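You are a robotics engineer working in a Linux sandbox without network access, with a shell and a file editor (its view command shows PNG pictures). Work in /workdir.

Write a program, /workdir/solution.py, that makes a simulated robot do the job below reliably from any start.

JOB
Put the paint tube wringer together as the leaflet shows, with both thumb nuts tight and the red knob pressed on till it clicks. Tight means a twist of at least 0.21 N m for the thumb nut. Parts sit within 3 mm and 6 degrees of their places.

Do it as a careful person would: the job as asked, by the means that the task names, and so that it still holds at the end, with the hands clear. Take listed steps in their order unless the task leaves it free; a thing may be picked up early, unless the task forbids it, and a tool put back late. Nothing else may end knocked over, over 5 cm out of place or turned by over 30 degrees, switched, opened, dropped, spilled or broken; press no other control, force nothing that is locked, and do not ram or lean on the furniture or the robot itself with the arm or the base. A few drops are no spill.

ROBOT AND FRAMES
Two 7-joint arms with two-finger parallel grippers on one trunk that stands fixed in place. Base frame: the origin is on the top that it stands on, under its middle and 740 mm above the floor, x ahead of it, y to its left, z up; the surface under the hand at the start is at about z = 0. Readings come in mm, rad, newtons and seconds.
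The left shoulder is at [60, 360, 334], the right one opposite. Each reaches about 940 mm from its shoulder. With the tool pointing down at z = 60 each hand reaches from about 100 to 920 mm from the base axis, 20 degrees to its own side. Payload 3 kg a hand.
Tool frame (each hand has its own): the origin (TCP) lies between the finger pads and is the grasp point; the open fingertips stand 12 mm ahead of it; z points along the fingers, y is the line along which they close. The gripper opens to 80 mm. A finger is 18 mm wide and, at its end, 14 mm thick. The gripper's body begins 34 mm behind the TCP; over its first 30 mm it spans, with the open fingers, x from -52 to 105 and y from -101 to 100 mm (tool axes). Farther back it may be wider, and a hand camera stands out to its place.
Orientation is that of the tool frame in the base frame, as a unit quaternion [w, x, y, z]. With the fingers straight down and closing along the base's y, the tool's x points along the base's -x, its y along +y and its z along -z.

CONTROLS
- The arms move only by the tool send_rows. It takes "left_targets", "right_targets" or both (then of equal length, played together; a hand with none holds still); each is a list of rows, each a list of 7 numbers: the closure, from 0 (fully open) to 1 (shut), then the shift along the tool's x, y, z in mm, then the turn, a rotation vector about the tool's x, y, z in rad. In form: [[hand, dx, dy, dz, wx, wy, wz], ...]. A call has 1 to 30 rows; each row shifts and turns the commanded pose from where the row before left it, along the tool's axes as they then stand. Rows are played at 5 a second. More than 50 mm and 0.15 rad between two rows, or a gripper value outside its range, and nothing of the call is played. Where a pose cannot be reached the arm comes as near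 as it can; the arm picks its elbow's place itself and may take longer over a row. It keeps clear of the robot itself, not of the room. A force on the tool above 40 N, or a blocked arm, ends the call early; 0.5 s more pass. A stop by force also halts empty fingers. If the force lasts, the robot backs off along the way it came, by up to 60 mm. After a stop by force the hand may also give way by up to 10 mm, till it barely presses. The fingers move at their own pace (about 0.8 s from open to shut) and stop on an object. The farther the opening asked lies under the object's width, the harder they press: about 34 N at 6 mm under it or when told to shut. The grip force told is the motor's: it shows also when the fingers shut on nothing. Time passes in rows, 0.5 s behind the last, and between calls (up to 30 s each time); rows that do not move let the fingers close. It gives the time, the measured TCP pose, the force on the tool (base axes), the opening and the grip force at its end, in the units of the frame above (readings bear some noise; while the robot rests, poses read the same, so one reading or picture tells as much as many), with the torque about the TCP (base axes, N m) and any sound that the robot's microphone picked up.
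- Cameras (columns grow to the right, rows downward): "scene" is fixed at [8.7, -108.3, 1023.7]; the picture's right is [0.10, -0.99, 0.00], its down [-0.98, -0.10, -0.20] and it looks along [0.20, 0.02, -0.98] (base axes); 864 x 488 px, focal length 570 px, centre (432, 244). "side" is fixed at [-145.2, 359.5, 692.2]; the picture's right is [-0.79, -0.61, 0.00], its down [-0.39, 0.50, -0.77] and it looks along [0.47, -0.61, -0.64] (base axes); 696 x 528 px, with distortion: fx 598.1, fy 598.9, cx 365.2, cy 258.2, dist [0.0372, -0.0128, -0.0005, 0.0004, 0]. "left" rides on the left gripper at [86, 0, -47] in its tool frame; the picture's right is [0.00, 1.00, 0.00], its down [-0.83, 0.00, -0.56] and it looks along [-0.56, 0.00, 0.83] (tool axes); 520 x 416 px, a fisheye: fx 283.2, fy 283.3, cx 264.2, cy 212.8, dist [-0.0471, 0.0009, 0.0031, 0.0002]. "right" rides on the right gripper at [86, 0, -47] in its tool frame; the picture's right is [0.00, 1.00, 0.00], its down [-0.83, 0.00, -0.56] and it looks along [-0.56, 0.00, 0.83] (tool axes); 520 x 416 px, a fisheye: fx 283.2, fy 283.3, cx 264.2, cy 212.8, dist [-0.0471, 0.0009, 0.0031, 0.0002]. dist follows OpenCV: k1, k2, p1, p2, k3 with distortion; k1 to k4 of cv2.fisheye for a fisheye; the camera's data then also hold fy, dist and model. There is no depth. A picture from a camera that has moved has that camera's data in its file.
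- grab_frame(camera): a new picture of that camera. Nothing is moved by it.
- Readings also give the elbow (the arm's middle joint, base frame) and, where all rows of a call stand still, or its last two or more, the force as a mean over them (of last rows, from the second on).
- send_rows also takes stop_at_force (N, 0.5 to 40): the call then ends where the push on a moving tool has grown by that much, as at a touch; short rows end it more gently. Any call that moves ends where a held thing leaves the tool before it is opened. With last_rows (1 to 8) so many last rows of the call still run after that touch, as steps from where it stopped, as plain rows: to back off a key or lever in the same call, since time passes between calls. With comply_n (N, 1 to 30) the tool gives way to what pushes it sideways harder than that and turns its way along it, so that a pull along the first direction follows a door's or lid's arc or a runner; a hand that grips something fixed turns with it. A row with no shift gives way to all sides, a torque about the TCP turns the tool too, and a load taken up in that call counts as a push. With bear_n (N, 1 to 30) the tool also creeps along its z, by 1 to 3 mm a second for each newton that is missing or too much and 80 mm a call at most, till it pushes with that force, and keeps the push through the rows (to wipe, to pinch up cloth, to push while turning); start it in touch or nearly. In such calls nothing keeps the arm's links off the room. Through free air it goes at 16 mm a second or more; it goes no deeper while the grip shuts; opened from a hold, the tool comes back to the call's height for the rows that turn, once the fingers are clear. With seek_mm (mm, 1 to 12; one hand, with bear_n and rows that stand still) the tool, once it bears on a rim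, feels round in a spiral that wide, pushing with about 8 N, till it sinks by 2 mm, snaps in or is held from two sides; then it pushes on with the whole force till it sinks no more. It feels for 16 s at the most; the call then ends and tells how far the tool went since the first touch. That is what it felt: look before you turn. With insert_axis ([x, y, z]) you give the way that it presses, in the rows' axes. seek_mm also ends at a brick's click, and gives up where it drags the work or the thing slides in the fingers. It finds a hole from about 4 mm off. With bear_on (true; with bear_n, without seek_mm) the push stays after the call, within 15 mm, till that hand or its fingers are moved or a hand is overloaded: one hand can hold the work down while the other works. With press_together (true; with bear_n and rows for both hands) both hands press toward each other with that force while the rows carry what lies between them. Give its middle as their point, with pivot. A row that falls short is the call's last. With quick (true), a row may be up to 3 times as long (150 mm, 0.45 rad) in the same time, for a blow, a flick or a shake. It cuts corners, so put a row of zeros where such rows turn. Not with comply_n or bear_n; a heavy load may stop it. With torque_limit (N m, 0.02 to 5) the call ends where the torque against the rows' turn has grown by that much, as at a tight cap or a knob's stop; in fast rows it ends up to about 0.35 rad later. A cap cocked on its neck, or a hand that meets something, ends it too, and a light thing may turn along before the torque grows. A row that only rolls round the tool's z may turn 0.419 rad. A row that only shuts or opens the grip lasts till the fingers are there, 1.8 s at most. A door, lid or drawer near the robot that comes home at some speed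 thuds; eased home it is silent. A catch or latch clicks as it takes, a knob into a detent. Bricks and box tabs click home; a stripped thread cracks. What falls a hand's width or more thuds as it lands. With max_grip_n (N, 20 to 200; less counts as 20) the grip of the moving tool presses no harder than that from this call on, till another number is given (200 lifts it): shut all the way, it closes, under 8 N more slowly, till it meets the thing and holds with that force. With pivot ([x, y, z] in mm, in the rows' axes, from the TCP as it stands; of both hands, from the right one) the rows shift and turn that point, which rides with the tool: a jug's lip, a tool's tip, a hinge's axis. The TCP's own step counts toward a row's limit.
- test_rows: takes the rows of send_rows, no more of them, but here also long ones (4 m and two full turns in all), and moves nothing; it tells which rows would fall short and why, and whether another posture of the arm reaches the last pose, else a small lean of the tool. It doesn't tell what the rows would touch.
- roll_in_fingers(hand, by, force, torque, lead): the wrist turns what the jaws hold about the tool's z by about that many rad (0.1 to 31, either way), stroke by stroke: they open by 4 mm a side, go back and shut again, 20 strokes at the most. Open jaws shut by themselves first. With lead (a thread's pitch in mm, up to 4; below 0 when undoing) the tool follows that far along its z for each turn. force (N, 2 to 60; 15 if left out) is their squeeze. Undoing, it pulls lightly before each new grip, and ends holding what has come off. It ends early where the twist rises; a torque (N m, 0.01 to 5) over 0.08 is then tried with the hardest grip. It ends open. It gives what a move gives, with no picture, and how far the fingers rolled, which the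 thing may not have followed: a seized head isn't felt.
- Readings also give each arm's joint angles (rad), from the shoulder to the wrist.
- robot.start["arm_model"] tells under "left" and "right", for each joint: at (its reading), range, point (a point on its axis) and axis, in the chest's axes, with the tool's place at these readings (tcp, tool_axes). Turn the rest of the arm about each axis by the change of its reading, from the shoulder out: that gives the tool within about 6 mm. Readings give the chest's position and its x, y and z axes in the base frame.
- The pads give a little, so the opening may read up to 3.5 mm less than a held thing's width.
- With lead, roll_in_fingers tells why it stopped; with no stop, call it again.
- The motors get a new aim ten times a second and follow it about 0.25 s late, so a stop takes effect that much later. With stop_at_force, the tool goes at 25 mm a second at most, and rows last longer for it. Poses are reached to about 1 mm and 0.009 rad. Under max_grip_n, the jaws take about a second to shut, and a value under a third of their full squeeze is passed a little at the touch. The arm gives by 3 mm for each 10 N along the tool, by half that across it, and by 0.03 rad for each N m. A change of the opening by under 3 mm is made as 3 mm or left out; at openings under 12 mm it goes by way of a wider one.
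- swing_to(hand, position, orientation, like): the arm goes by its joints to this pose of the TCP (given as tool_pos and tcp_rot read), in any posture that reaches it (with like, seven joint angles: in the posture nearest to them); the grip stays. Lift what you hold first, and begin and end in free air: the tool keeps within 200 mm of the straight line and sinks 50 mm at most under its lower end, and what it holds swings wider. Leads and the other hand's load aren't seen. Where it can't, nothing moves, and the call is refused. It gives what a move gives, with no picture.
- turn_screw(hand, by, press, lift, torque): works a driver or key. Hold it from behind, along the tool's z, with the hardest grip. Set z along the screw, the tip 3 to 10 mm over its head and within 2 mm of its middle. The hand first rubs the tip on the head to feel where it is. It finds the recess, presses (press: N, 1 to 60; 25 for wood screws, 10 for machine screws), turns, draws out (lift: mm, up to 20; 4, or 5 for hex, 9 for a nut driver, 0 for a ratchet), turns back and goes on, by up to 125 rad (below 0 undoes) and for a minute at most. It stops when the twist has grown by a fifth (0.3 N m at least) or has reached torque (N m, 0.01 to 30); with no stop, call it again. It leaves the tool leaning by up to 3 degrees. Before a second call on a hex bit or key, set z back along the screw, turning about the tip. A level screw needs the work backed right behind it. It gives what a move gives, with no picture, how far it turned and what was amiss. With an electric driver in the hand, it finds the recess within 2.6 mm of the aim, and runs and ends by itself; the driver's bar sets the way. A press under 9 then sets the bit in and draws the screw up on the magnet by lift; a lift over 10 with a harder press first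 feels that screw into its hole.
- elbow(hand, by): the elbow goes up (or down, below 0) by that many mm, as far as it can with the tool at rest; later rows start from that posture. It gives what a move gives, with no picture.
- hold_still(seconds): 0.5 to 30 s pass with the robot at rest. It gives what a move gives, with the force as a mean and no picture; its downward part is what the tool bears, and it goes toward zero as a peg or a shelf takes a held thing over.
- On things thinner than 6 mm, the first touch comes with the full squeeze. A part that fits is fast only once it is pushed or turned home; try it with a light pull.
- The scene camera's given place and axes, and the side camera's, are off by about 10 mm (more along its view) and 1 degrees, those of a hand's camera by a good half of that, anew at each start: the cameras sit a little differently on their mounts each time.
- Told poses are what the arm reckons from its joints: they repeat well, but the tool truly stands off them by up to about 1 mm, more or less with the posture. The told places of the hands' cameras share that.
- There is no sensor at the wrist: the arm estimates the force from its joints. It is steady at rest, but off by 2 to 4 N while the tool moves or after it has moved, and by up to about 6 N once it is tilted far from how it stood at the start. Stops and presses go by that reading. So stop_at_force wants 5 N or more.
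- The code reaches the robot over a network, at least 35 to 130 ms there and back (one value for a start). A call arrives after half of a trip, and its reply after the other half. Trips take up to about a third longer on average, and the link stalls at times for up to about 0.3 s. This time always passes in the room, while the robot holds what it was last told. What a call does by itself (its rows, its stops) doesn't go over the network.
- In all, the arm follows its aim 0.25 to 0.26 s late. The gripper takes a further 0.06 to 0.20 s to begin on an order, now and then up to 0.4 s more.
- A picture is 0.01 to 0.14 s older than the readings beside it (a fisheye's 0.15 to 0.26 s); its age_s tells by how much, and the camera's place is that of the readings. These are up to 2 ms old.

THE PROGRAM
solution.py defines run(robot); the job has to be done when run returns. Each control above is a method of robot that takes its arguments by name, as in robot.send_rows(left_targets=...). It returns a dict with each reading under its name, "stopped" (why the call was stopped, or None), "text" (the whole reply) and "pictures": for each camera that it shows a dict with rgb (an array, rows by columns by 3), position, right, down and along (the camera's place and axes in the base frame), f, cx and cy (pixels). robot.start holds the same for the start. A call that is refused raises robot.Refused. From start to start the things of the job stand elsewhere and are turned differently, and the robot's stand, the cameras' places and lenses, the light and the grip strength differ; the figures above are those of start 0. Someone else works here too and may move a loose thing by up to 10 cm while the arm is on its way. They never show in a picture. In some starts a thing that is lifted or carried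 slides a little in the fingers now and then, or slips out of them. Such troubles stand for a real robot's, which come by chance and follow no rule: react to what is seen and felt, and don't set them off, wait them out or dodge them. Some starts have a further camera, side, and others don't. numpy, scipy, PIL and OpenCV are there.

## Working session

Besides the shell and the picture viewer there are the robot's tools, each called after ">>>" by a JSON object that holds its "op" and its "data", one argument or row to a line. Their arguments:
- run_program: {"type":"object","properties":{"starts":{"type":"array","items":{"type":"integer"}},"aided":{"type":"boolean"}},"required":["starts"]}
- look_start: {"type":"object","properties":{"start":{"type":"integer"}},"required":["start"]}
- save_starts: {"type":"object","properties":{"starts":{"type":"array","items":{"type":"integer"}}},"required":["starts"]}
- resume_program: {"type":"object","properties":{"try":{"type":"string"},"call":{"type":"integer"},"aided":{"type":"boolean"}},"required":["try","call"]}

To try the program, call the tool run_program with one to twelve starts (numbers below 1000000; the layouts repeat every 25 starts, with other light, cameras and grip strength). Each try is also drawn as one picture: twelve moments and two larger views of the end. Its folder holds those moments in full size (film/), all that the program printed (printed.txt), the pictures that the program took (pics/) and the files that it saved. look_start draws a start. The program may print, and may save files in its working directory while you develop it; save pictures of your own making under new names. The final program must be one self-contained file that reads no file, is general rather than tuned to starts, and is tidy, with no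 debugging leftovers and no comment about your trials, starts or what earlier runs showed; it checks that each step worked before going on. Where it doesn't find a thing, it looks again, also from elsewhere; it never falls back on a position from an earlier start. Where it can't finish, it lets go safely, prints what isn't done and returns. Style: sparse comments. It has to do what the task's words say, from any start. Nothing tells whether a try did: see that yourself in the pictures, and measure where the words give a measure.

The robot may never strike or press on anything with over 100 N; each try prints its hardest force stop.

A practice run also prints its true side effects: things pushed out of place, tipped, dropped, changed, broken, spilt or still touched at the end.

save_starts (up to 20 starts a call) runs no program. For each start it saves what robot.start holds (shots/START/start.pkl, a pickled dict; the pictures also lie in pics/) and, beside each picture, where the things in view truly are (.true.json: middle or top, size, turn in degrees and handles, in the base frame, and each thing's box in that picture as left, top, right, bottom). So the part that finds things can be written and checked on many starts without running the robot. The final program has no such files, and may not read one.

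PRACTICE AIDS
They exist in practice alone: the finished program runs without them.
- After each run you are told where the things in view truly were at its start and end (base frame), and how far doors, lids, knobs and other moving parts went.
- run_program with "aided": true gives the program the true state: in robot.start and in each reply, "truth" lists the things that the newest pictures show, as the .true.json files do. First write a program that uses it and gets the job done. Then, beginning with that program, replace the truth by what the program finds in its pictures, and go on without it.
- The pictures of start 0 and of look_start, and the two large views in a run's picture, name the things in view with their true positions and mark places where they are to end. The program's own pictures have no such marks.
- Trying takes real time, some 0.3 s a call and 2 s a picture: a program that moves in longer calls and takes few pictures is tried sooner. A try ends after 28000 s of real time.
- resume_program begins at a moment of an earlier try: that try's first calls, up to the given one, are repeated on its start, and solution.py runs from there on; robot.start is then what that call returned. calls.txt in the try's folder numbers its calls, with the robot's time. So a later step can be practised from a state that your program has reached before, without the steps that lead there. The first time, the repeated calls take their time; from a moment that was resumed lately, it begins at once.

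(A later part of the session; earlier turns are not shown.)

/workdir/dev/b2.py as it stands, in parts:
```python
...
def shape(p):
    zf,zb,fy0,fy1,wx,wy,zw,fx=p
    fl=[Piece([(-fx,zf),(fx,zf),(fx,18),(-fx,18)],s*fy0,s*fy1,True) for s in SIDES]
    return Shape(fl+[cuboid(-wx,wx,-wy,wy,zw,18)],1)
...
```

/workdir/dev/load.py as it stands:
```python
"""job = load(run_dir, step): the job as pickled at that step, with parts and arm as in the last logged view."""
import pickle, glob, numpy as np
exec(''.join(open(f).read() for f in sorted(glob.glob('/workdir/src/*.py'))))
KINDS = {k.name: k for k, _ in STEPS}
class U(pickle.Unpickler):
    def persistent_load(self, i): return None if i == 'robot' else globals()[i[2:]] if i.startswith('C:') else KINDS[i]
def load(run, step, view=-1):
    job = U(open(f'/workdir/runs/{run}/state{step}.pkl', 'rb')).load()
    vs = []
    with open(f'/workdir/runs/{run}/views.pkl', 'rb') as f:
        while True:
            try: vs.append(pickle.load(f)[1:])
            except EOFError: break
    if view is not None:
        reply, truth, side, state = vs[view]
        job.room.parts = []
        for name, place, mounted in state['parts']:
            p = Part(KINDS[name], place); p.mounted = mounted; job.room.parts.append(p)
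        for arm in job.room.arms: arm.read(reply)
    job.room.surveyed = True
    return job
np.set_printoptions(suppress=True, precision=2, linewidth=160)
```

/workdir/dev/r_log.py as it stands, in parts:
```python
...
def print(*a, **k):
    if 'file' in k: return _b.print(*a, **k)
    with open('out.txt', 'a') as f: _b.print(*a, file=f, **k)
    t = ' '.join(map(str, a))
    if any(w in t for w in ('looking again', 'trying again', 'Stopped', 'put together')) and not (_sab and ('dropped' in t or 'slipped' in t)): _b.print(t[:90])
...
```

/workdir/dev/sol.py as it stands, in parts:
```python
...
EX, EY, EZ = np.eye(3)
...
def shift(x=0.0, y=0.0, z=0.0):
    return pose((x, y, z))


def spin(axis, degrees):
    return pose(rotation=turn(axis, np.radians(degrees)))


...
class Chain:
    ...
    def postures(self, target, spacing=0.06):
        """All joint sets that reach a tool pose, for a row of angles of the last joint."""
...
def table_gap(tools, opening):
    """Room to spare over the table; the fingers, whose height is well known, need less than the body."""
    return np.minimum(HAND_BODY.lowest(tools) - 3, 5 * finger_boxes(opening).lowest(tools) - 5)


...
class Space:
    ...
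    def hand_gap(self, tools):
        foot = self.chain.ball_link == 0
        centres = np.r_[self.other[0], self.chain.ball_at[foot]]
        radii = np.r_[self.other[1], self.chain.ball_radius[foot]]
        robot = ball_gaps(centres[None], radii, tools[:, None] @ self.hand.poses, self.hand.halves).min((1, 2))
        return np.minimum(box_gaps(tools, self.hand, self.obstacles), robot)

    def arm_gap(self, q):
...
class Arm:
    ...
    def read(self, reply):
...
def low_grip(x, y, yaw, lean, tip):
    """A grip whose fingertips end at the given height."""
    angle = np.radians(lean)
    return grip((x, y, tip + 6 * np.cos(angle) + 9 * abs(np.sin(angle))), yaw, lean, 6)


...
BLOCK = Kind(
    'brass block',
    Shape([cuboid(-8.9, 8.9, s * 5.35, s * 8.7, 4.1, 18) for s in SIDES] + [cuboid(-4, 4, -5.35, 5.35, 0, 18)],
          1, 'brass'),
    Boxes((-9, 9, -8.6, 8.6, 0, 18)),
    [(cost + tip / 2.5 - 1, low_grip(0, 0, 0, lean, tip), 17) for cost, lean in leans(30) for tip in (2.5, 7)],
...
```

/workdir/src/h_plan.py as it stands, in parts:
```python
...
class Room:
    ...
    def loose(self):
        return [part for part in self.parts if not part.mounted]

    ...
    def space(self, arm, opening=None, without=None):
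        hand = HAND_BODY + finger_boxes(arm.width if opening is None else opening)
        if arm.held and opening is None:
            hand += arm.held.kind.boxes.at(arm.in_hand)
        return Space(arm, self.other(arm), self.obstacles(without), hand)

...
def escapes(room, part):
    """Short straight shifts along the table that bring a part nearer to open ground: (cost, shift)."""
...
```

View /workdir/runs/066_start7918/film.png

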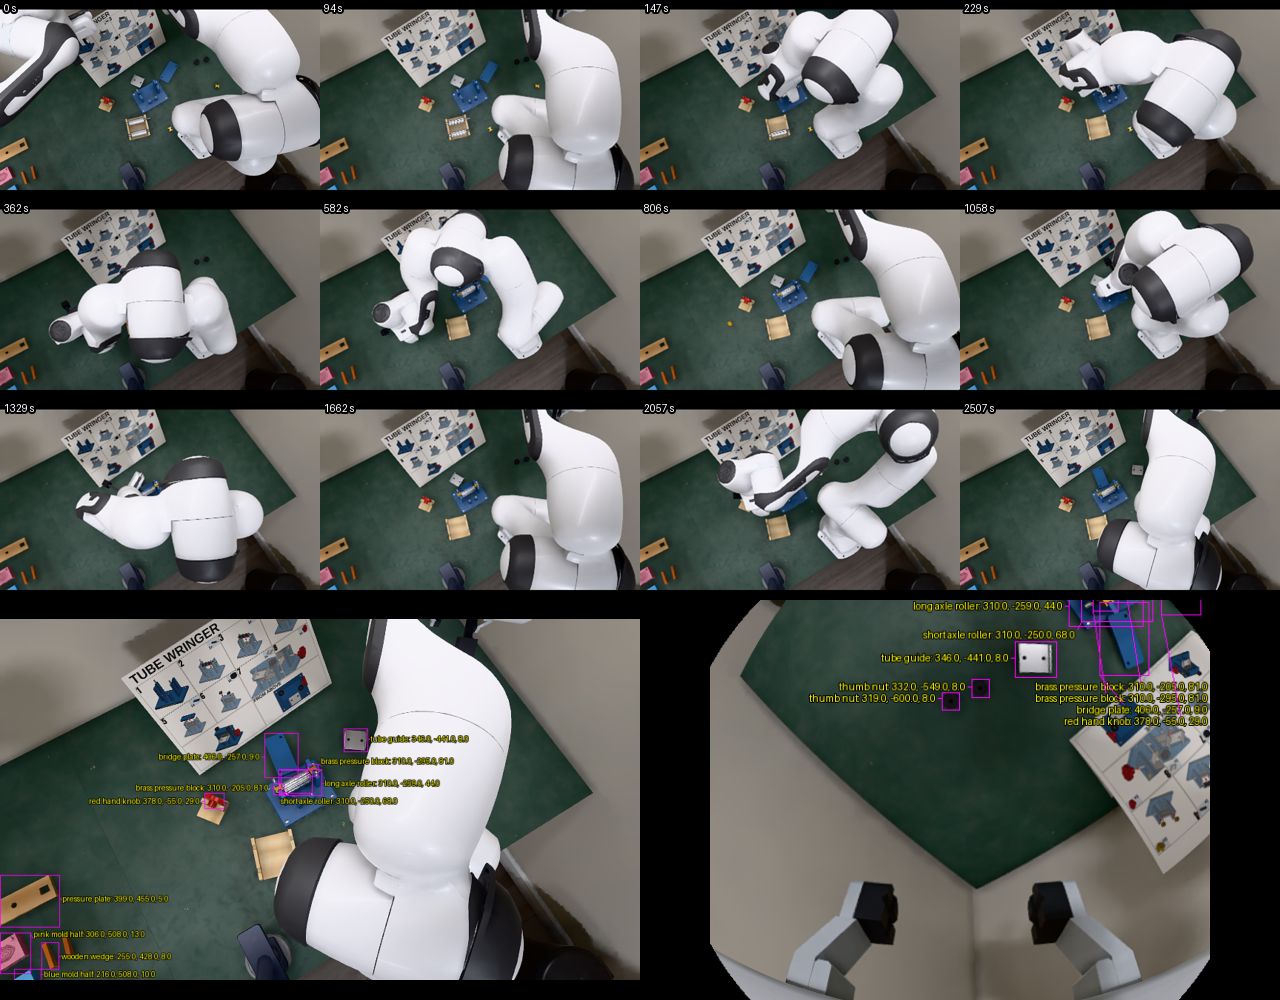

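```bash
cd /workdir && python3 - <<'EOF'
import glob,json,cv2,numpy as np
fs=sorted(glob.glob('runs/066_start7918/pics/*_right.png')+glob.glob('runs/066_start7918/pics/*_left.png'),key=lambda f:int(f.split('/')[-1].split('_')[0]))
calls={int(l.split()[0]):l.split()[1] for l in open('runs/066_start7918/calls.txt') if l[0].isdigit()}
print(len(fs))
print(json.load(open(fs[5].replace('.png','.json'))))
for i,f in enumerate(fs):
    j=json.load(open(f.replace('.png','.json'))); n=int(f.split('/')[-1].split('_')[0])
    print(i,n,calls.get(n),f.split('_')[-1][0],[round(x) for x in j['position']],end=' | ')
EOF
```

```text
202
{'position': [310.1, -177.9, 369.4], 'right': [-0.6416, -0.767, -0.0014], 'down': [-0.7107, 0.5938, 0.3772], 'along': [-0.2885, 0.243, -0.9261], 'f': 283.2, 'cx': 264.2, 'cy': 212.8, 'fy': 283.3, 'dist': [-0.0471, 0.0009, 0.0031, 0.0002], 'model': 'fisheye', 'age_s': 0.178}
0 0 None r [349, -499, 402] | 1 0 None l [393, -80, 430] | 2 12 16.0 r [310, -542, 370] | 3 15 18.3 r [361, -286, 369] | 4 23 28.6 r [196, -82, 370] | 5 27 32.3 r [310, -178, 369] | 6 30 36.5 r [361, -434, 370] | 7 38 49.4 r [197, -637, 369] | 8 42 56.4 r [305, -265, 251] | 9 45 59.6 r [285, -245, 251] | 10 49 101.8 r [305, -116, 204] | 11 52 106.6 r [434, -245, 204] | 12 65 119.9 r [243, -50, 144] | 13 73 133.0 r [243, -50, 74] | 14 90 153.1 r [327, -164, 163] | 15 93 158.3 r [328, -164, 148] | 16 108 179.0 r [330, -164, 169] | 17 119 189.3 r [190, -34, 145] | 18 123 196.2 r [190, -34, 74] | 19 137 213.4 r [310, -164, 166] | 20 140 219.0 r [311, -164, 150] | 21 151 231.6 r [310, -164, 165] | 22 159 239.4 r [134, -531, 176] | 23 166 259.6 r [134, -532, 106] | 24 178 279.7 r [263, -205, 218] | 25 181 283.7 r [262, -206, 201] | 26 191 301.2 r [263, -204, 218] | 27 200 317.1 l [296, -337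, 232] | 28 204 322.0 l [211, -251, 234] | 29 207 326.2 l [296, -165, 232] | 30 210 330.6 l [382, -251, 232] | 31 217 341.8 l [105, -142, 83] | 32 223 348.9 l [106, -142, 13] | 33 236 364.9 l [435, 79, 58] | 34 244 380.1 l [435, 79, 58] | 35 257 411.4 r [394, 81, 159] | 36 261 416.0 r [394, 80, 89] | 37 273 452.3 r [238, 79, 237] | 38 276 457.1 r [353, -3, 238] | 39 279 459.1 r [353, 158, 238] | 40 287 467.9 r [270, 31, 141] | 41 294 476.0 r [295, 177, 141] | 42 302 486.9 r [409, 81, 141] | 43 317 525.9 r [330, 13, 133] | 44 324 536.0 r [330, 14, 63] | 45 332 568.4 r [326, -21, 107] | 46 339 575.5 r [326, -22, 106] | 47 344 582.4 r [240, 54, 238] | 48 347 588.1 r [355, -27, 237] | 49 350 589.2 r [355, 135, 237] | 50 354 595.1 r [272, -2, 142] | 51 357 598.9 r [298, 144, 141] | 52 364 612.4 r [412, 49, 141] | 53 379 648.0 r [329, 153, 132] | 54 383 654.5 r [328, 152, 62] | 55 392 685.6 r [326, 152, 108] | 56 399 692.8 r [325, 152, 108] | 57 403 698.4 r [240, 54, 238] | 58 406 701.4 r [355, -27, 238] | 59 410 707.2 r [355, 135, 238] | 60 413 711.5 r [270, -3, 141] | 61 420 725.0 r [295, 144, 141] | 62 428 735.8 r [409, 48, 141] | 63 443 772.1 r [325, 150, 135] | 64 448 793.6 r [325, 150, 65] | 65 456 811.4 r [326, 150, 110] | 66 463 816.5 r [325, 150, 111] | 67 468 823.5 r [240, 54, 238] | 68 471 829.2 r [355, -26, 237] | 69 474 830.4 r [355, 135, 237] | 70 477 835.6 r [270, -3, 141] | 71 484 845.5 r [295, 143, 141] | 72 492 873.4 r [409, 47, 141] | 73 507 907.6 r [325, -20, 133] | 74 514 922.4 r [325, -20, 64] | 75 522 931.5 r [325, -20, 107] | 76 529 944.4 r [325, -20, 107] | 77 533 951.0 r [240, 54, 238] | 78 537 956.0 r [354, -26, 238] | 79 540 962.6 r [355, 134, 238] | 80 543 966.5 r [271, -3, 141] | 81 546 969.9 r [297, 144, 141] | 82 553 979.1 r [410, 48, 142] | 83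 566 1009.2 l [317, 166, 84] | 84 570 1028.9 l [316, 167, 14] | 85 579 1038.3 l [332, 58, 159] | 86 587 1050.9 l [333, 58, 160] | 87 598 1060.8 r [240, 54, 237] | 88 601 1064.6 r [354, -26, 237] | 89 604 1067.2 r [355, 135, 238] | 90 607 1074.5 r [268, -15, 141] | 91 610 1079.3 r [294, 132, 141] | 92 618 1088.9 r [409, 36, 141] | 93 627 1101.7 r [358, -9, 159] | 94 631 1105.6 r [358, -8, 90] | 95 643 1147.4 r [380, -294, 201] | 96 646 1150.8 r [379, -294, 184] | 97 657 1193.7 r [380, -294, 201] | 98 664 1205.6 r [394, -458, 153] | 99 669 1212.7 r [393, -456, 83] | 100 684 1233.4 r [358, -396, 253] | 101 687 1236.8 r [387, -476, 238] | 102 691 1242.9 r [408, -260, 207] | 103 698 1252.3 r [334, -425, 157] | 104 701 1255.3 r [345, -364, 158] | 105 705 1286.9 r [442, -413, 136] | 106 711 1293.1 r [388, -459, 154] | 107 715 1297.7 r [386, -460, 83] | 108 728 1341.5 r [348, -197, 214] | 109 735 1379.2 r [283, -250, 272] | 110 738 1384.1 r [390, -344, 224] | 111 741 1407.7 r [390, -155, 225] | 112 748 1419.0 r [170, -265, 207] | 113 756 1430.4 r [425, -358, 207] | 114 759 1438.1 r [425, -173, 207] | 115 762 1442.5 r [296, -207, 210] | 116 765 1448.0 r [290, -100, 189] | 117 772 1481.4 r [354, -186, 210] | 118 780 1490.8 r [324, -265, 210] | 119 787 1528.6 r [335, -204, 210] | 120 790 1543.6 r [382, -243, 211] | 121 807 1564.7 r [319, -326, 152] | 122 810 1568.3 r [284, -250, 272] | 123 813 1573.9 r [389, -345, 224] | 124 816 1581.9 r [389, -155, 226] | 125 819 1597.1 r [355, -264, 252] | 126 822 1602.1 r [354, -263, 252] | 127 825 1603.3 r [384, -183, 237] | 128 828 1608.4 r [279, -218, 210] | 129 836 1619.0 r [308, -208, 213] | 130 843 1665.9 r [336, -196, 210] | 131 857 1683.9 l [311, -202, 176] | 132 865 1696.7 r [298, -202, 252] | 133 872 1718.9 r [297, -202, 252] | 134 875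 1721.3 r [347, -67, 208] | 135 885 1732.4 l [288, -203, 179] | 136 894 1747.3 r [298, -202, 252] | 137 897 1761.1 r [297, -202, 253] | 138 900 1766.5 r [347, -67, 207] | 139 907 1773.5 r [480, -320, 122] | 140 912 1779.5 r [481, -320, 50] | 141 920 1791.9 r [450, -502, 95] | 142 927 1806.9 r [450, -502, 96] | 143 937 1840.6 r [289, -205, 178] | 144 944 1849.4 r [298, -203, 253] | 145 947 1852.9 r [298, -202, 253] | 146 950 1856.5 r [347, -67, 207] | 147 965 1894.8 r [325, -237, 158] | 148 969 1899.7 r [326, -236, 87] | 149 982 1945.1 r [298, -203, 253] | 150 985 1949.6 r [297, -202, 253] | 151 988 1954.7 r [347, -67, 207] | 152 1008 1997.4 r [278, -172, 253] | 153 1012 2002.8 r [278, -172, 252] | 154 1016 2007.1 r [278, -172, 252] | 155 1019 2012.5 r [233, -284, 163] | 156 1026 2034.0 r [281, -172, 210] | 157 1033 2041.8 r [343, -200, 210] | 158 1045 2057.2 l [290, -201, 180] | 159 1055 2083.3 r [298, -202, 253] | 160 1058 2087.5 r [297, -202, 253] | 161 1061 2088.6 r [347, -67, 208] | 162 1071 2100.6 r [293, -198, 180] | 163 1078 2112.5 r [298, -203, 253] | 164 1081 2128.7 r [297, -202, 253] | 165 1084 2132.7 r [347, -67, 207] | 166 1098 2147.2 r [290, -198, 179] | 167 1105 2157.3 r [298, -202, 253] | 168 1108 2162.0 r [298, -202, 252] | 169 1112 2179.1 r [347, -66, 208] | 170 1126 2195.2 r [289, -194, 177] | 171 1134 2206.7 r [298, -202, 252] | 172 1137 2209.9 r [297, -201, 253] | 173 1140 2215.5 r [347, -66, 208] | 174 1154 2246.7 r [298, -197, 182] | 175 1161 2255.8 r [298, -202, 252] | 176 1168 2269.0 r [296, -202, 252] | 177 1171 2283.6 r [347, -66, 207] | 178 1186 2303.6 r [290, -196, 178] | 179 1197 2319.7 r [299, -202, 253] | 180 1204 2342.9 r [297, -201, 252] | 181 1207 2346.0 r [347, -66, 207] | 182 1217 2361.4 r [322, -193, 175] | 183 1224 2373.3 r [298, -202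, 253] | 184 1227 2376.5 r [297, -202, 253] | 185 1230 2382.1 r [347, -67, 208] | 186 1245 2418.1 r [290, -199, 176] | 187 1252 2430.4 r [299, -203, 253] | 188 1259 2442.4 r [298, -202, 252] | 189 1262 2445.8 r [348, -67, 207] | 190 1276 2479.2 r [301, -196, 184] | 191 1282 2486.0 r [301, -196, 114] | 192 1293 None r [297, -203, 252] | 193 1296 None r [297, -202, 253] | 194 1299 None r [347, -67, 208] | 195 1314 None r [315, -194, 175] | 196 1318 None r [295, -197, 112] | 197 1329 None r [298, -202, 253] | 198 1332 None r [297, -202, 252] | 199 1335 None r [347, -66, 208] | 200 1346 None r [320, -191, 174] | 201 1350 None r [300, -193, 110] | 
```

```bash
cd /workdir && cat > /tmp/t6.py <<'EOF'
exec(open('/workdir/dev/load.py').read())
import time
job = load('061_start6000', 3, None); room = job.room
part = [p for p in room.loose() if p.kind is BLOCK][0]
print(part.middle, [a.tool[:3,3] for a in room.arms])
part.place = shift(126,-431,0)@spin(EZ,-5)
r=np.random.default_rng(0)
for arm in room.arms[:1]:
    for yaw in (0,90,180,270):
        for lean in range(-80,81,10):
            out=[]
            for side in (0,15,-15):
                t=part.place@spin(EZ,side)@low_grip(0,0,yaw,lean,4)
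                sp=room.space(arm,24,part)
                g=min(sp.hand_gap(t[None])[0],table_gap(t[None],24)[0])
                q=arm.chain.postures(t)
                out.append((round(float(g)),len(q), round(float(sp.arm_gap(q).max())) if len(q) else None))
            if max(o[0] for o in out)>-8: print(arm.side,yaw,lean,t[:3,2].round(1),out)
print(len(escapes(room,part)))
EOF
python3 /tmp/t6.py
```

```text
[ 117.94 -490.91    9.18] [array([ 307.9, -105.2,  131.8]), array([313.2, 571.2, 420.1])]
71
```

```bash
cd /workdir && cat > /tmp/sheet.py <<'EOF'
import glob,json,cv2,numpy as np,sys
run=sys.argv[1]; idx=eval(sys.argv[2]); crop=eval(sys.argv[3]) if len(sys.argv)>3 else (0,520,0,416); cols=int(sys.argv[4]) if len(sys.argv)>4 else 3
fs=sorted(glob.glob(f'/workdir/runs/{run}/pics/*_right.png')+glob.glob(f'/workdir/runs/{run}/pics/*_left.png'),key=lambda f:int(f.split('/')[-1].split('_')[0]))
ims=[]
for i in idx:
    im=cv2.imread(fs[i])[crop[2]:crop[3],crop[0]:crop[1]]; s=1560/cols/im.shape[1]; im=cv2.resize(im,None,fx=s,fy=s,interpolation=cv2.INTER_CUBIC)
    cv2.putText(im,str(i),(5,22),0,.8,(0,255,255),2); ims.append(im)
while len(ims)%cols: ims.append(ims[0]*0)
cv2.imwrite('/tmp/sheet.png',np.vstack([np.hstack(ims[i:i+cols]) for i in range(0,len(ims),cols)]))
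EOF
python3 /tmp/sheet.py 066_start7918 "[108,115,121,128,131,147,148,149,162,166,191,201]" "(60,460,40,360)" 4; cp /tmp/sheet.png /tmp/s1.png;  python3 /tmp/sheet.py 066_start7918 "[35,36,40,43,44,45,46,50,53,54,55,56,60,64,65,66,70,74,75,76]" "(160,360,130,300)" 5
```

```text
(no output)
```

View /tmp/s1.png

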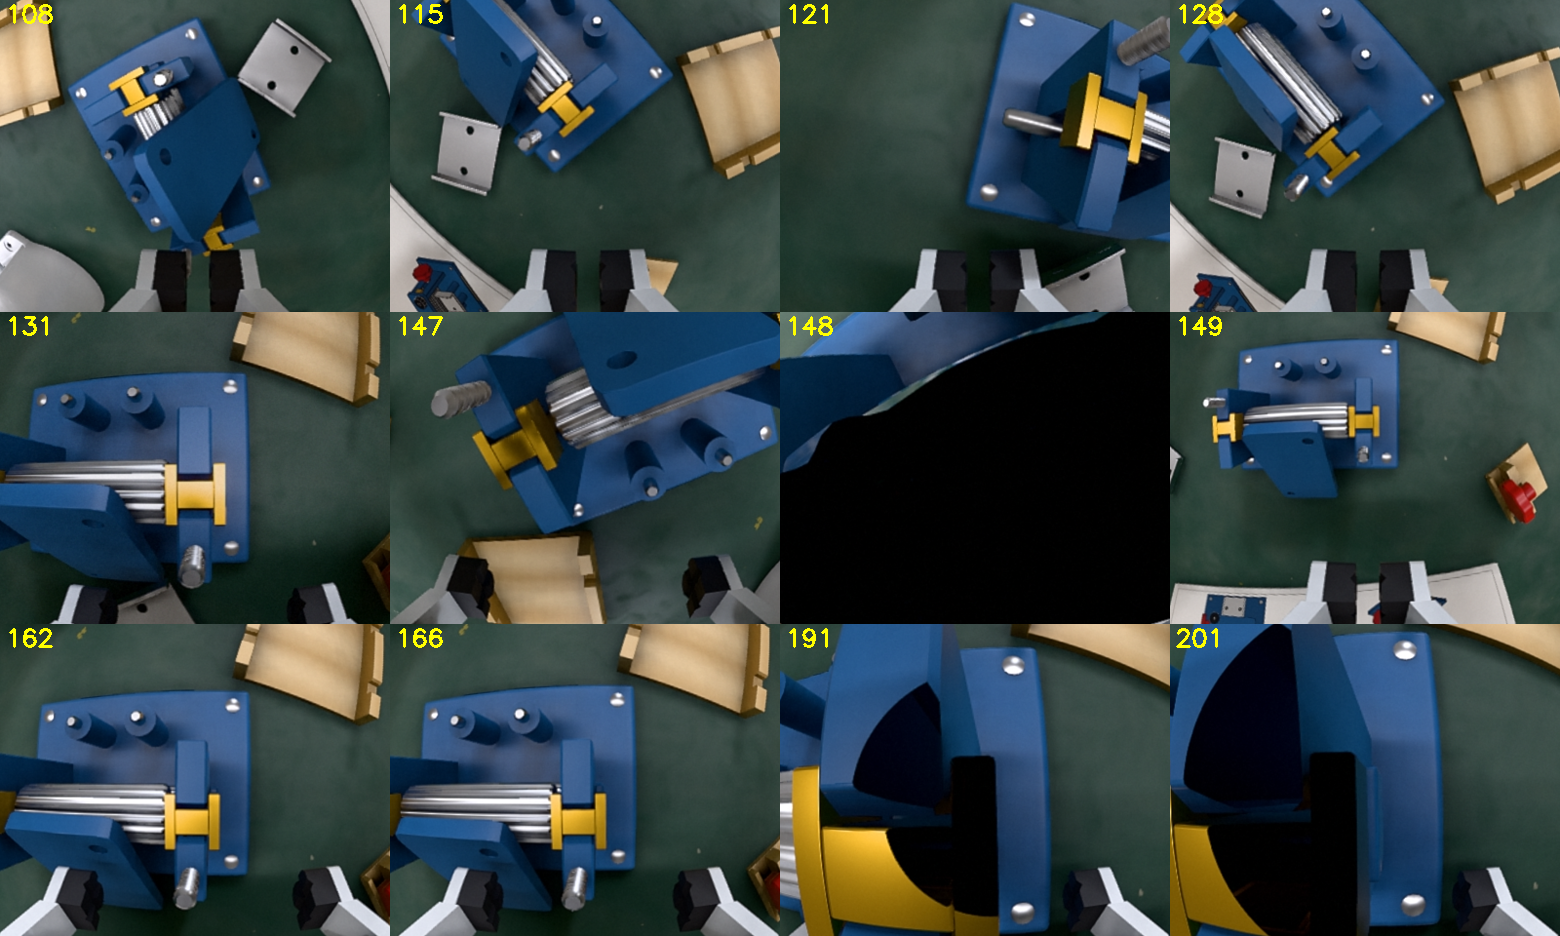

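View /tmp/sheet.png

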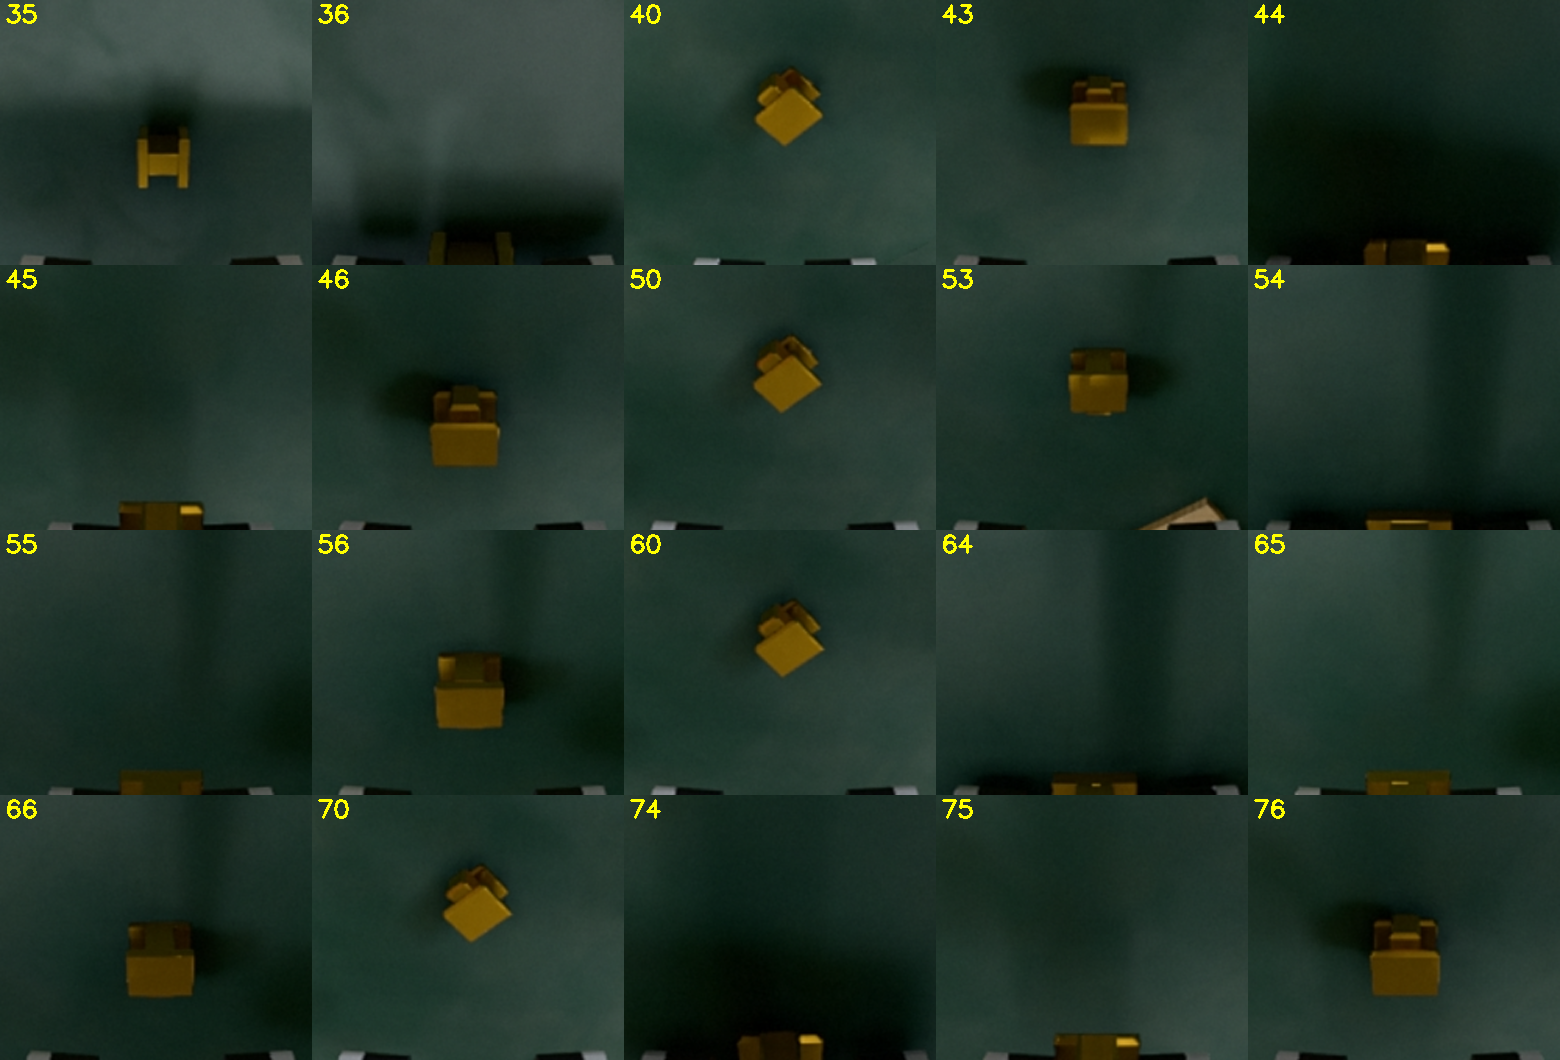

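```bash
cd /workdir && cat src/g_view.py src/g_wfind.py
```

```text
# ---------------------------------------------------------------- pictures

# Limits of greenness and of warmth.
COLOURS = {'table': (0.125, 9, -0.36, 0.12), 'blue': (-0.12, 9, -9, -0.42), 'red': (-9, -0.2, 0.5, 9),
           'brass': (0.12, 9, 0.25, 9), 'grey': (-0.15, 0.11, -0.32, 0.36), 'steel': (-0.16, 0.11, -0.32, 0.54),
           'black': (-0.18, 0.11, -0.32, 0.7)}


def chroma(rgb):
    """Greenness and warmth of each pixel, with the light's cast taken out by way of the green table."""
    red, green, blue = cv2.split(np.log(cv2.GaussianBlur(rgb.astype(np.float32), (0, 0), 0.8) + 20))
    greenness, warmth = green - (red + blue) / 2, red - blue + 0.13
    table = (greenness > 0.15) & (np.abs(warmth) < 0.35)
    return cv2.merge([greenness, warmth - np.float32(np.median(warmth[table]) if table.mean() > 0.02 else 0)])


class View:
    """A picture from a hand camera, with the pose that the arm had."""

    def __init__(self, picture, arm, other):
        self.arm, self.tool, self.opening = arm, arm.tool, arm.width
        axes = np.array([picture[key] for key in ('right', 'down', 'along')]).T
        self.told = pose(carry(arm.tool, CAMERA_AT), Rotation.from_matrix(axes).as_matrix())
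        self.focal = np.array([picture['f'], picture['fy']])
        self.centre = np.array([picture['cx'], picture['cy']])
        self.distortion = np.r_[picture['dist'][::-1], 1]
        self.rgb = picture['rgb']
        self.tones = cv2.GaussianBlur(16 * np.sqrt(self.rgb.astype(np.float32) + 6), (0, 0), 0.6)
        self.chroma = chroma(self.rgb)
        dx, dy = (cv2.Sobel(self.tones, -1, *order) / 8 for order in ((1, 0), (0, 1)))
        tensor = np.stack([(dx * dx).sum(-1), 2 * (dx * dy).sum(-1), (dy * dy).sum(-1)], -1)
        self.lines = cv2.GaussianBlur(tensor / (tensor[..., :1] + tensor[..., 2:] + 36), (0, 0), 0.8)
        self.robot = ((HAND_BODY + finger_boxes(arm.width)).at(arm.tool) + HAND_BODY.at(other.tool)
                     + arm.links() + other.links()).without_near(self.told[:3, 3], 20)

    @property
    def camera(self):
        return self.told @ self.arm.lens

    def pixels(self, local):
        radius = np.maximum(np.hypot(local[..., 0], local[..., 1]), 1e-9)
        angle = np.arctan2(radius, local[..., 2])
        scale = np.minimum(angle, 1.5) * np.polyval(self.distortion, np.minimum(angle, 1.5) ** 2) / radius
        return local[..., :2] * scale[..., None] * self.focal + self.centre

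    def project(self, points):
        return self.pixels(carry(inverse(self.camera), points))

    def inside(self, pixels, border=4):
        size = np.array(self.rgb.shape[1::-1]) - 1
        return (((pixels > border) & (pixels < size - border)).all(-1)
                & (np.linalg.norm(pixels - size / 2, axis=-1) < 0.53 * size[0]))

    def sees(self, points, blockers):
        seen = self.inside(self.project(points))
        seen[seen] = ~(self.robot + blockers).hide(points[seen], self.camera[:3, 3])
        return seen

    def shows(self, shape, place, blockers):
        return self.sees(carry(place, shape.points[::5]), blockers).mean() > 0.4

    def colour(self, names, pixels):
        """How surely each pixel has one of the named colours."""
        values = self.sample(self.chroma, pixels)
        depths = [np.minimum(values - COLOURS[name][::2], COLOURS[name][1::2] - values).min(-1) for name in names]
        return np.clip(0.5 + np.max(depths, 0) / 0.07, 0, 1)

    def sample(self, image, pixels):
        pixels = pixels.astype(np.float32)
        return cv2.remap(image, pixels[..., 0], pixels[..., 1], cv2.INTER_LINEAR, borderMode=cv2.BORDER_REPLICATE)

    def find_edges(self, pixels, normals, reach):
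        """Offset along each normal to the most likely edge, and that edge's strength."""
        steps = np.arange(-reach - 1, reach + 1.01, 0.5)
        lines = pixels[:, None] + normals[:, None] * steps[:, None]
        sideways = (normals[:, ::-1] * [1, -1])[:, None]
        profile = sum(self.sample(self.tones, lines + k * sideways) for k in (-1.3, 0, 1.3)) / 3
        slope = np.linalg.norm(profile[:, 2:] - profile[:, :-2], axis=2)
        before, here, after, steps = slope[:, :-2], slope[:, 1:-1], slope[:, 2:], steps[2:-2]
        peak = (here >= after) & (here > before)
        k = np.argmax(peak * np.minimum(here, 20) * np.exp(-0.5 * (steps / (0.6 * reach)) ** 2), 1)
        a, b, c, found = (array[np.arange(len(k)), k] for array in (before, here, after, peak))
        return steps[k] + 0.5 * np.clip(0.5 * (a - c) / np.minimum(a - 2 * b + c, -1e-6), -1, 1), b * found

    def outline(self, shape, place, blockers):
        """The shape's visible edge points: index, place and slopes of the projection, normals in the picture."""
        local = inverse(self.camera) @ place
        index = shape.facing(inverse(local)[:3, 3], place[2, :3])
        index = index[self.sees(carry(place, shape.points[index]), blockers)]
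        points = carry(local, shape.points[index])
        slopes = np.stack([self.pixels(points + 0.05 * axis) - self.pixels(points) for axis in np.eye(3)], -1) / 0.05
        along = rotate(slopes, shape.tangents[index] @ local[:3, :3].T)
        along /= np.maximum(np.linalg.norm(along, axis=1), 1e-9)[:, None]
        return index, points, slopes, along[:, ::-1] * [1, -1]

    def match(self, shape, place, pivot, blockers, reach):
        """For the shape's visible edge points: how they move with the pivot and the lens, offsets, weights."""
        index, points, slopes, normals = self.outline(shape, place, blockers)
        if not len(index):
            return np.zeros((0, 12)), np.zeros(0), np.zeros(0)
        # From close by, a pixel is finer than the shape is known.
        grain = max(1, 150 / np.linalg.norm(points.mean(0)))
        offsets, strength = self.find_edges(self.pixels(points), normals, round(2 * grain * reach) / 2)
        push = np.einsum('ni,nij->nj', normals, slopes) / grain
        own = push @ (inverse(self.camera) @ pivot)[:3, :3]
        levers = carry(inverse(pivot) @ self.camera, points)
        jacobian = np.c_[own, np.cross(levers, own), -push, -np.cross(points, push)]
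        return jacobian, offsets / grain, np.clip((strength - 2) / 6, 0, 1)

    def evidence(self, shape, place, shifts, blockers):
        """For the shape moved by each shift: sums and counts of edges along it, its colour in it and round it."""
        index, points, slopes, normals = (column[::1 + len(column) // 150]
                                          for column in self.outline(shape, place, blockers))
        cores = carry(place, shape.cores(place[2, :3]))
        cores = cores[self.sees(cores, blockers)]
        if len(index) < 6 or len(cores) < 3:
            return np.zeros((2, 3, len(shifts)))
        pixels = self.project(carry(self.camera, points) + shifts[:, None])
        across = np.c_[normals[:, 0] ** 2, normals.prod(1), normals[:, 1] ** 2]
        edges = (self.sample(self.lines, pixels) * across).sum(-1)
        layers = edges, np.ones_like(edges), np.zeros_like(edges)
        if shape.colour:
            colours = shape.colours(place[2, :3])
            back, aside = inverse(place) @ self.camera, rotate(np.linalg.pinv(slopes), 3 * normals)
            rim = [(pixels + 3 * side * normals)[:, ~shape.hides(carry(back, 3 * (points + side * aside)), back[:3, 3])]
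                   for side in SIDES]
            layers = (edges, self.colour(colours, self.project(cores + shifts[:, None])),
                      self.colour(colours, np.concatenate(rim + [pixels[:, :1]], 1)))
        return np.array([[layer.sum(1) for layer in layers], [np.ones_like(layer).sum(1) for layer in layers]], float)


def fit(shape, place, views, blockers, spread, reach, pivot=None, expected=None, lens_spread=()):
    """Fits a shape's edges to the pictures. The spread, in mm and degrees along the pivot's axes, tells how far
    it may lie from where it is expected. With lens_spread the camera's mount is fitted too. Each view gets slack
    for the arm's own error, and along its line of sight for the error in the shape's size.
    Returns the place and the share of its edge points that lie on an edge."""
    arm, expected = views[0].arm, place if expected is None else expected
    pivot = shift(*carry(place, shape.middle)) if pivot is None else pivot
    free, slack = 6 + len(lens_spread), np.zeros((len(views), 3))
    sights = [(carry(place, shape.middle) - view.camera[:3, 3]) @ pivot[:3, :3] * 0.25 / shape.radius for view in views]
    stiffness = inverse(block_diag(
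        np.diag(np.r_[spread, lens_spread] * np.tile([1, 1, 1] + [np.pi / 180] * 3, 2)[:free]) ** 2,
        *(np.outer(sight, sight) + np.eye(3) * (0.4 if len(views) > 1 else 0.01) ** 2 for sight in sights)))
    for reach in [r for r in (20, 14, 10, 8, 6, 4, 4, 3, 3) if r <= reach] + [2, 2, 1.5]:
        turned = max((place @ phase for phase in shape.phases), default=place,
                     key=lambda turned: likeness(shape.colourless(), turned, views, blockers)[0][0])
        matches = [view.match(shape, shift(*pivot[:3, :3] @ own) @ turned, pivot, blockers, reach)
                   for view, own in zip(views, slack)]
        jacobian, offsets, strength = (np.concatenate(column) for column in zip(*matches))
        if len(offsets) < 8:
            return expected, 0.0
        trust = np.concatenate([np.full(len(m[1]), min(1, 60 / max(len(m[1]), 1))) for m in matches]) / 0.4 ** 2
        strayed = step_of(inverse(pivot) @ place @ inverse(expected) @ pivot)
        drift = np.r_[np.r_[strayed, step_of(arm.lens)][:free], slack.ravel()]
        jacobian, step = np.c_[jacobian[:, :free], block_diag(*(m[0][:, :3] for m in matches))], np.zeros(len(drift))
        for _ in range(6):
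            misfit = offsets - jacobian @ step
            weight = trust * strength / (1 + (misfit / max(0.4, reach / 5)) ** 2)
            step = np.linalg.solve((jacobian.T * weight) @ jacobian + stiffness,
                                   jacobian.T @ (weight * offsets) - stiffness @ drift)
        place = pivot @ nudge(step[:6]) @ inverse(pivot) @ place
        slack += step[free:].reshape(-1, 3)
        if shape.axis is not None:
            place = place @ nudge(np.r_[0, 0, 0, shape.axis * (step_of(inverse(place) @ expected)[3:] @ shape.axis)])
        if lens_spread:
            arm.lens = arm.lens @ nudge(step[6:12])
    return place, float(np.mean(strength * (np.abs(misfit) < 0.8)))


# ---------------------------------------------------------------- finding things

CELL = 2.0
RESTING = (30, 30, 0.3, 0.1, 0.1, 300)
LEANING = (30, 30, 5, 7, 7, 300)


class Chart:
    """The pictures laid out on a level plane over a part of the table."""

    def __init__(self, views, blockers, span, height):
        self.views, self.corner = views, np.array(span[::2], float)
        x, y = np.meshgrid(np.arange(span[0], span[1], CELL), np.arange(span[2], span[3], CELL))
        points = np.stack([x, y, np.full_like(x, height)], -1)
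        self.pixels, self.weights = [], []
        if not views:
            raise Failed('no camera can get a view of the table')
        for view in views:
            coarse = points[::4, ::4]
            seen = view.sees(coarse.reshape(-1, 3), blockers).reshape(coarse.shape[:2])
            seen = cv2.erode(seen.astype(np.uint8), np.ones((3, 3))).repeat(4, 0).repeat(4, 1)[:len(x), :x.shape[1]]
            rays = view.camera[:3, 3] - points
            self.pixels.append(view.project(points))
            self.weights.append(seen * (rays[..., 2] / (rays ** 2).sum(-1)) ** 3)
        self.weights = np.array(self.weights) / np.maximum(np.sum(self.weights, 0), 1e-30)

    def layers(self, *colours):
        return np.array([view.colour(colours, pixels) for view, pixels in zip(self.views, self.pixels)])

    def blend(self, *colours):
        return (self.layers(*colours) * self.weights).sum(0).astype(np.float32)

    def bare(self):
        return ((self.layers('table') > 0.5) & (self.weights > 0)).any(0)

    def search(self, image, outlines, yaws, least, count):
        """The poses at which an outline is best filled in the image and clear around."""
        size = int(max(np.linalg.norm(outline, axis=1).max() for outline in outlines) / CELL) + 5
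        scores = []
        for yaw in yaws:
            fill = np.zeros((2 * size + 1,) * 2, np.float32)
            for outline in outlines:
                corners = outline @ turn(EZ, np.radians(yaw))[:2, :2].T / CELL + size
                cv2.fillConvexPoly(fill, cv2.convexHull(np.round(16 * corners).astype(np.int32)), 1, shift=4)
            around = cv2.dilate(fill, np.ones((7, 7))) - fill
            kernel = fill / fill.sum() - around / around.sum()
            scores.append(cv2.filter2D(image, -1, kernel, borderType=cv2.BORDER_REPLICATE))
        best, which, found = np.max(scores, 0), np.argmax(scores, 0), []
        while len(found) < count and best.max() > least:
            row, column = np.unravel_index(best.argmax(), best.shape)
            found.append(shift(*(self.corner + CELL * np.array([column, row]))) @ spin(EZ, yaws[which[row, column]]))
            cv2.circle(best, (int(column), int(row)), max(11, int(0.6 * size)), 0, -1)
        return found


def likeness(shape, place, views, blockers, shifts=np.zeros((1, 3))):
    """For each shift: the share of edges and how much the shape's colour stands out from what is round it."""
    sums, counts = np.sum([view.evidence(shape, place, shifts, blockers) for view in views], 0)
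    edges, within, around = sums / np.maximum(counts, 1)
    return edges, np.maximum(within - 0.6 * around, 0)


def judge(shape, place, views, blockers, spread, reach=4, pivot=None, expected=None):
    """Fits a shape and tells how well edges and colour bear it out, from 0 to 1."""
    place, edges = fit(shape, place, views, blockers, spread, reach, pivot, expected)
    return place, np.sqrt(edges * likeness(shape, place, views, blockers)[1][0])


def locate(shape, guess, views, blockers, span, angle, spread=RESTING, pivot=None):
    """The best place and its score, among shifts over a span of the pivot's x and y and turns about its z."""
    pivot = shift(*carry(guess, shape.middle)) if pivot is None else pivot
    step = min(np.linalg.norm(view.camera[:3, 3] - pivot[:3, 3]) for view in views) / 120
    xs, ys = (step * np.arange(np.floor(low / step), np.ceil(high / step) + 1) for low, high in (span[:2], span[2:]))
    shifts = np.array([(x, y, 0) for x in xs for y in ys]) @ pivot[:3, :3].T
    turns = int(angle / min(12, 1.5 * np.degrees(step / shape.radius)))
    if shape.axis is not None and abs(pivot[:3, 2] @ guess[:3, :3] @ shape.axis) > 0.9:
        turns = 0
    tries = []
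    for yaw in np.linspace(-angle, angle, 2 * turns + 1) if turns else [0]:
        place = pivot @ spin(EZ, yaw) @ inverse(pivot) @ guess
        scores = np.prod(likeness(shape, place, views, blockers, shifts), 0)
        tries.append((scores.max(), shift(*shifts[scores.argmax()]) @ place))
    places = [place for _, place in sorted(tries, key=lambda result: -result[0])]
    end_for_end = [place for place in places if apart(place, places[0])[1] > 150]
    return max((judge(shape, place, views, blockers, spread, 4, pivot, guess if angle < 45 else place)
                for place in places[:3] + end_for_end[:1]), key=lambda result: result[1])


def square(half):
    return -half, half, -half, half


def nearest(views, point, blockers, count=3):
    return sorted((view for view in views if view.sees(point[None], blockers)[0]),
                  key=lambda view: np.linalg.norm(view.camera[:3, 3] - point))[:count]


def identify(kind, guess, views, blockers, half, spread=RESTING):
    """Locates a part at any heading. The rollers are told apart, and end from end, by the long axle."""
    shape = SHORT_ROLLER.shape if kind is LONG_ROLLER else kind.shape
    near = nearest(views, carry(guess, shape.middle), blockers)
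    if not near:
        return guess, 0.0
    is_roller = shape is SHORT_ROLLER.shape
    place, score = locate(shape, guess, near, blockers, square(half), 90 if is_roller else 180, spread)
    if is_roller:
        ends, axles = [place @ twist for _, twist in HALF_TURNS], []
        for end in ends:
            seeing = nearest(views, carry(end, LONG_AXLE.middle), blockers) or near
            axles.append(np.sqrt(np.prod(likeness(LONG_AXLE, end, seeing, blockers))))
        long = np.clip(5 * max(axles) - 1, 0, 1)
        place, score = ends[np.argmax(axles)], min(score, long if kind is LONG_ROLLER else 1 - long)
    return place, score * any(view.shows(shape, place, blockers) for view in near)


def detect(kind, rest, views, blockers, span):
    """Places on the table where a part may lie in this rest, as (place, score)."""
    shape, found = kind.shape, []
    rest = shift(*-carry(rest, shape.middle)[:2]) @ rest
    chart = Chart(views, blockers, span, carry(rest, shape.cores(rest[2, :3]))[:, 2].mean())
    outlines = [carry(rest, solid.corners)[:, :2] for solid in shape.solids]
    for guess in chart.search(chart.blend(*shape.colours(rest[2, :3])), outlines, range(0, 360, 15), 0.25, 5):
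        found.append(identify(kind, guess @ rest, views, blockers, 16))
        if found[-1][1] > 0.78:
            break
    return found
```

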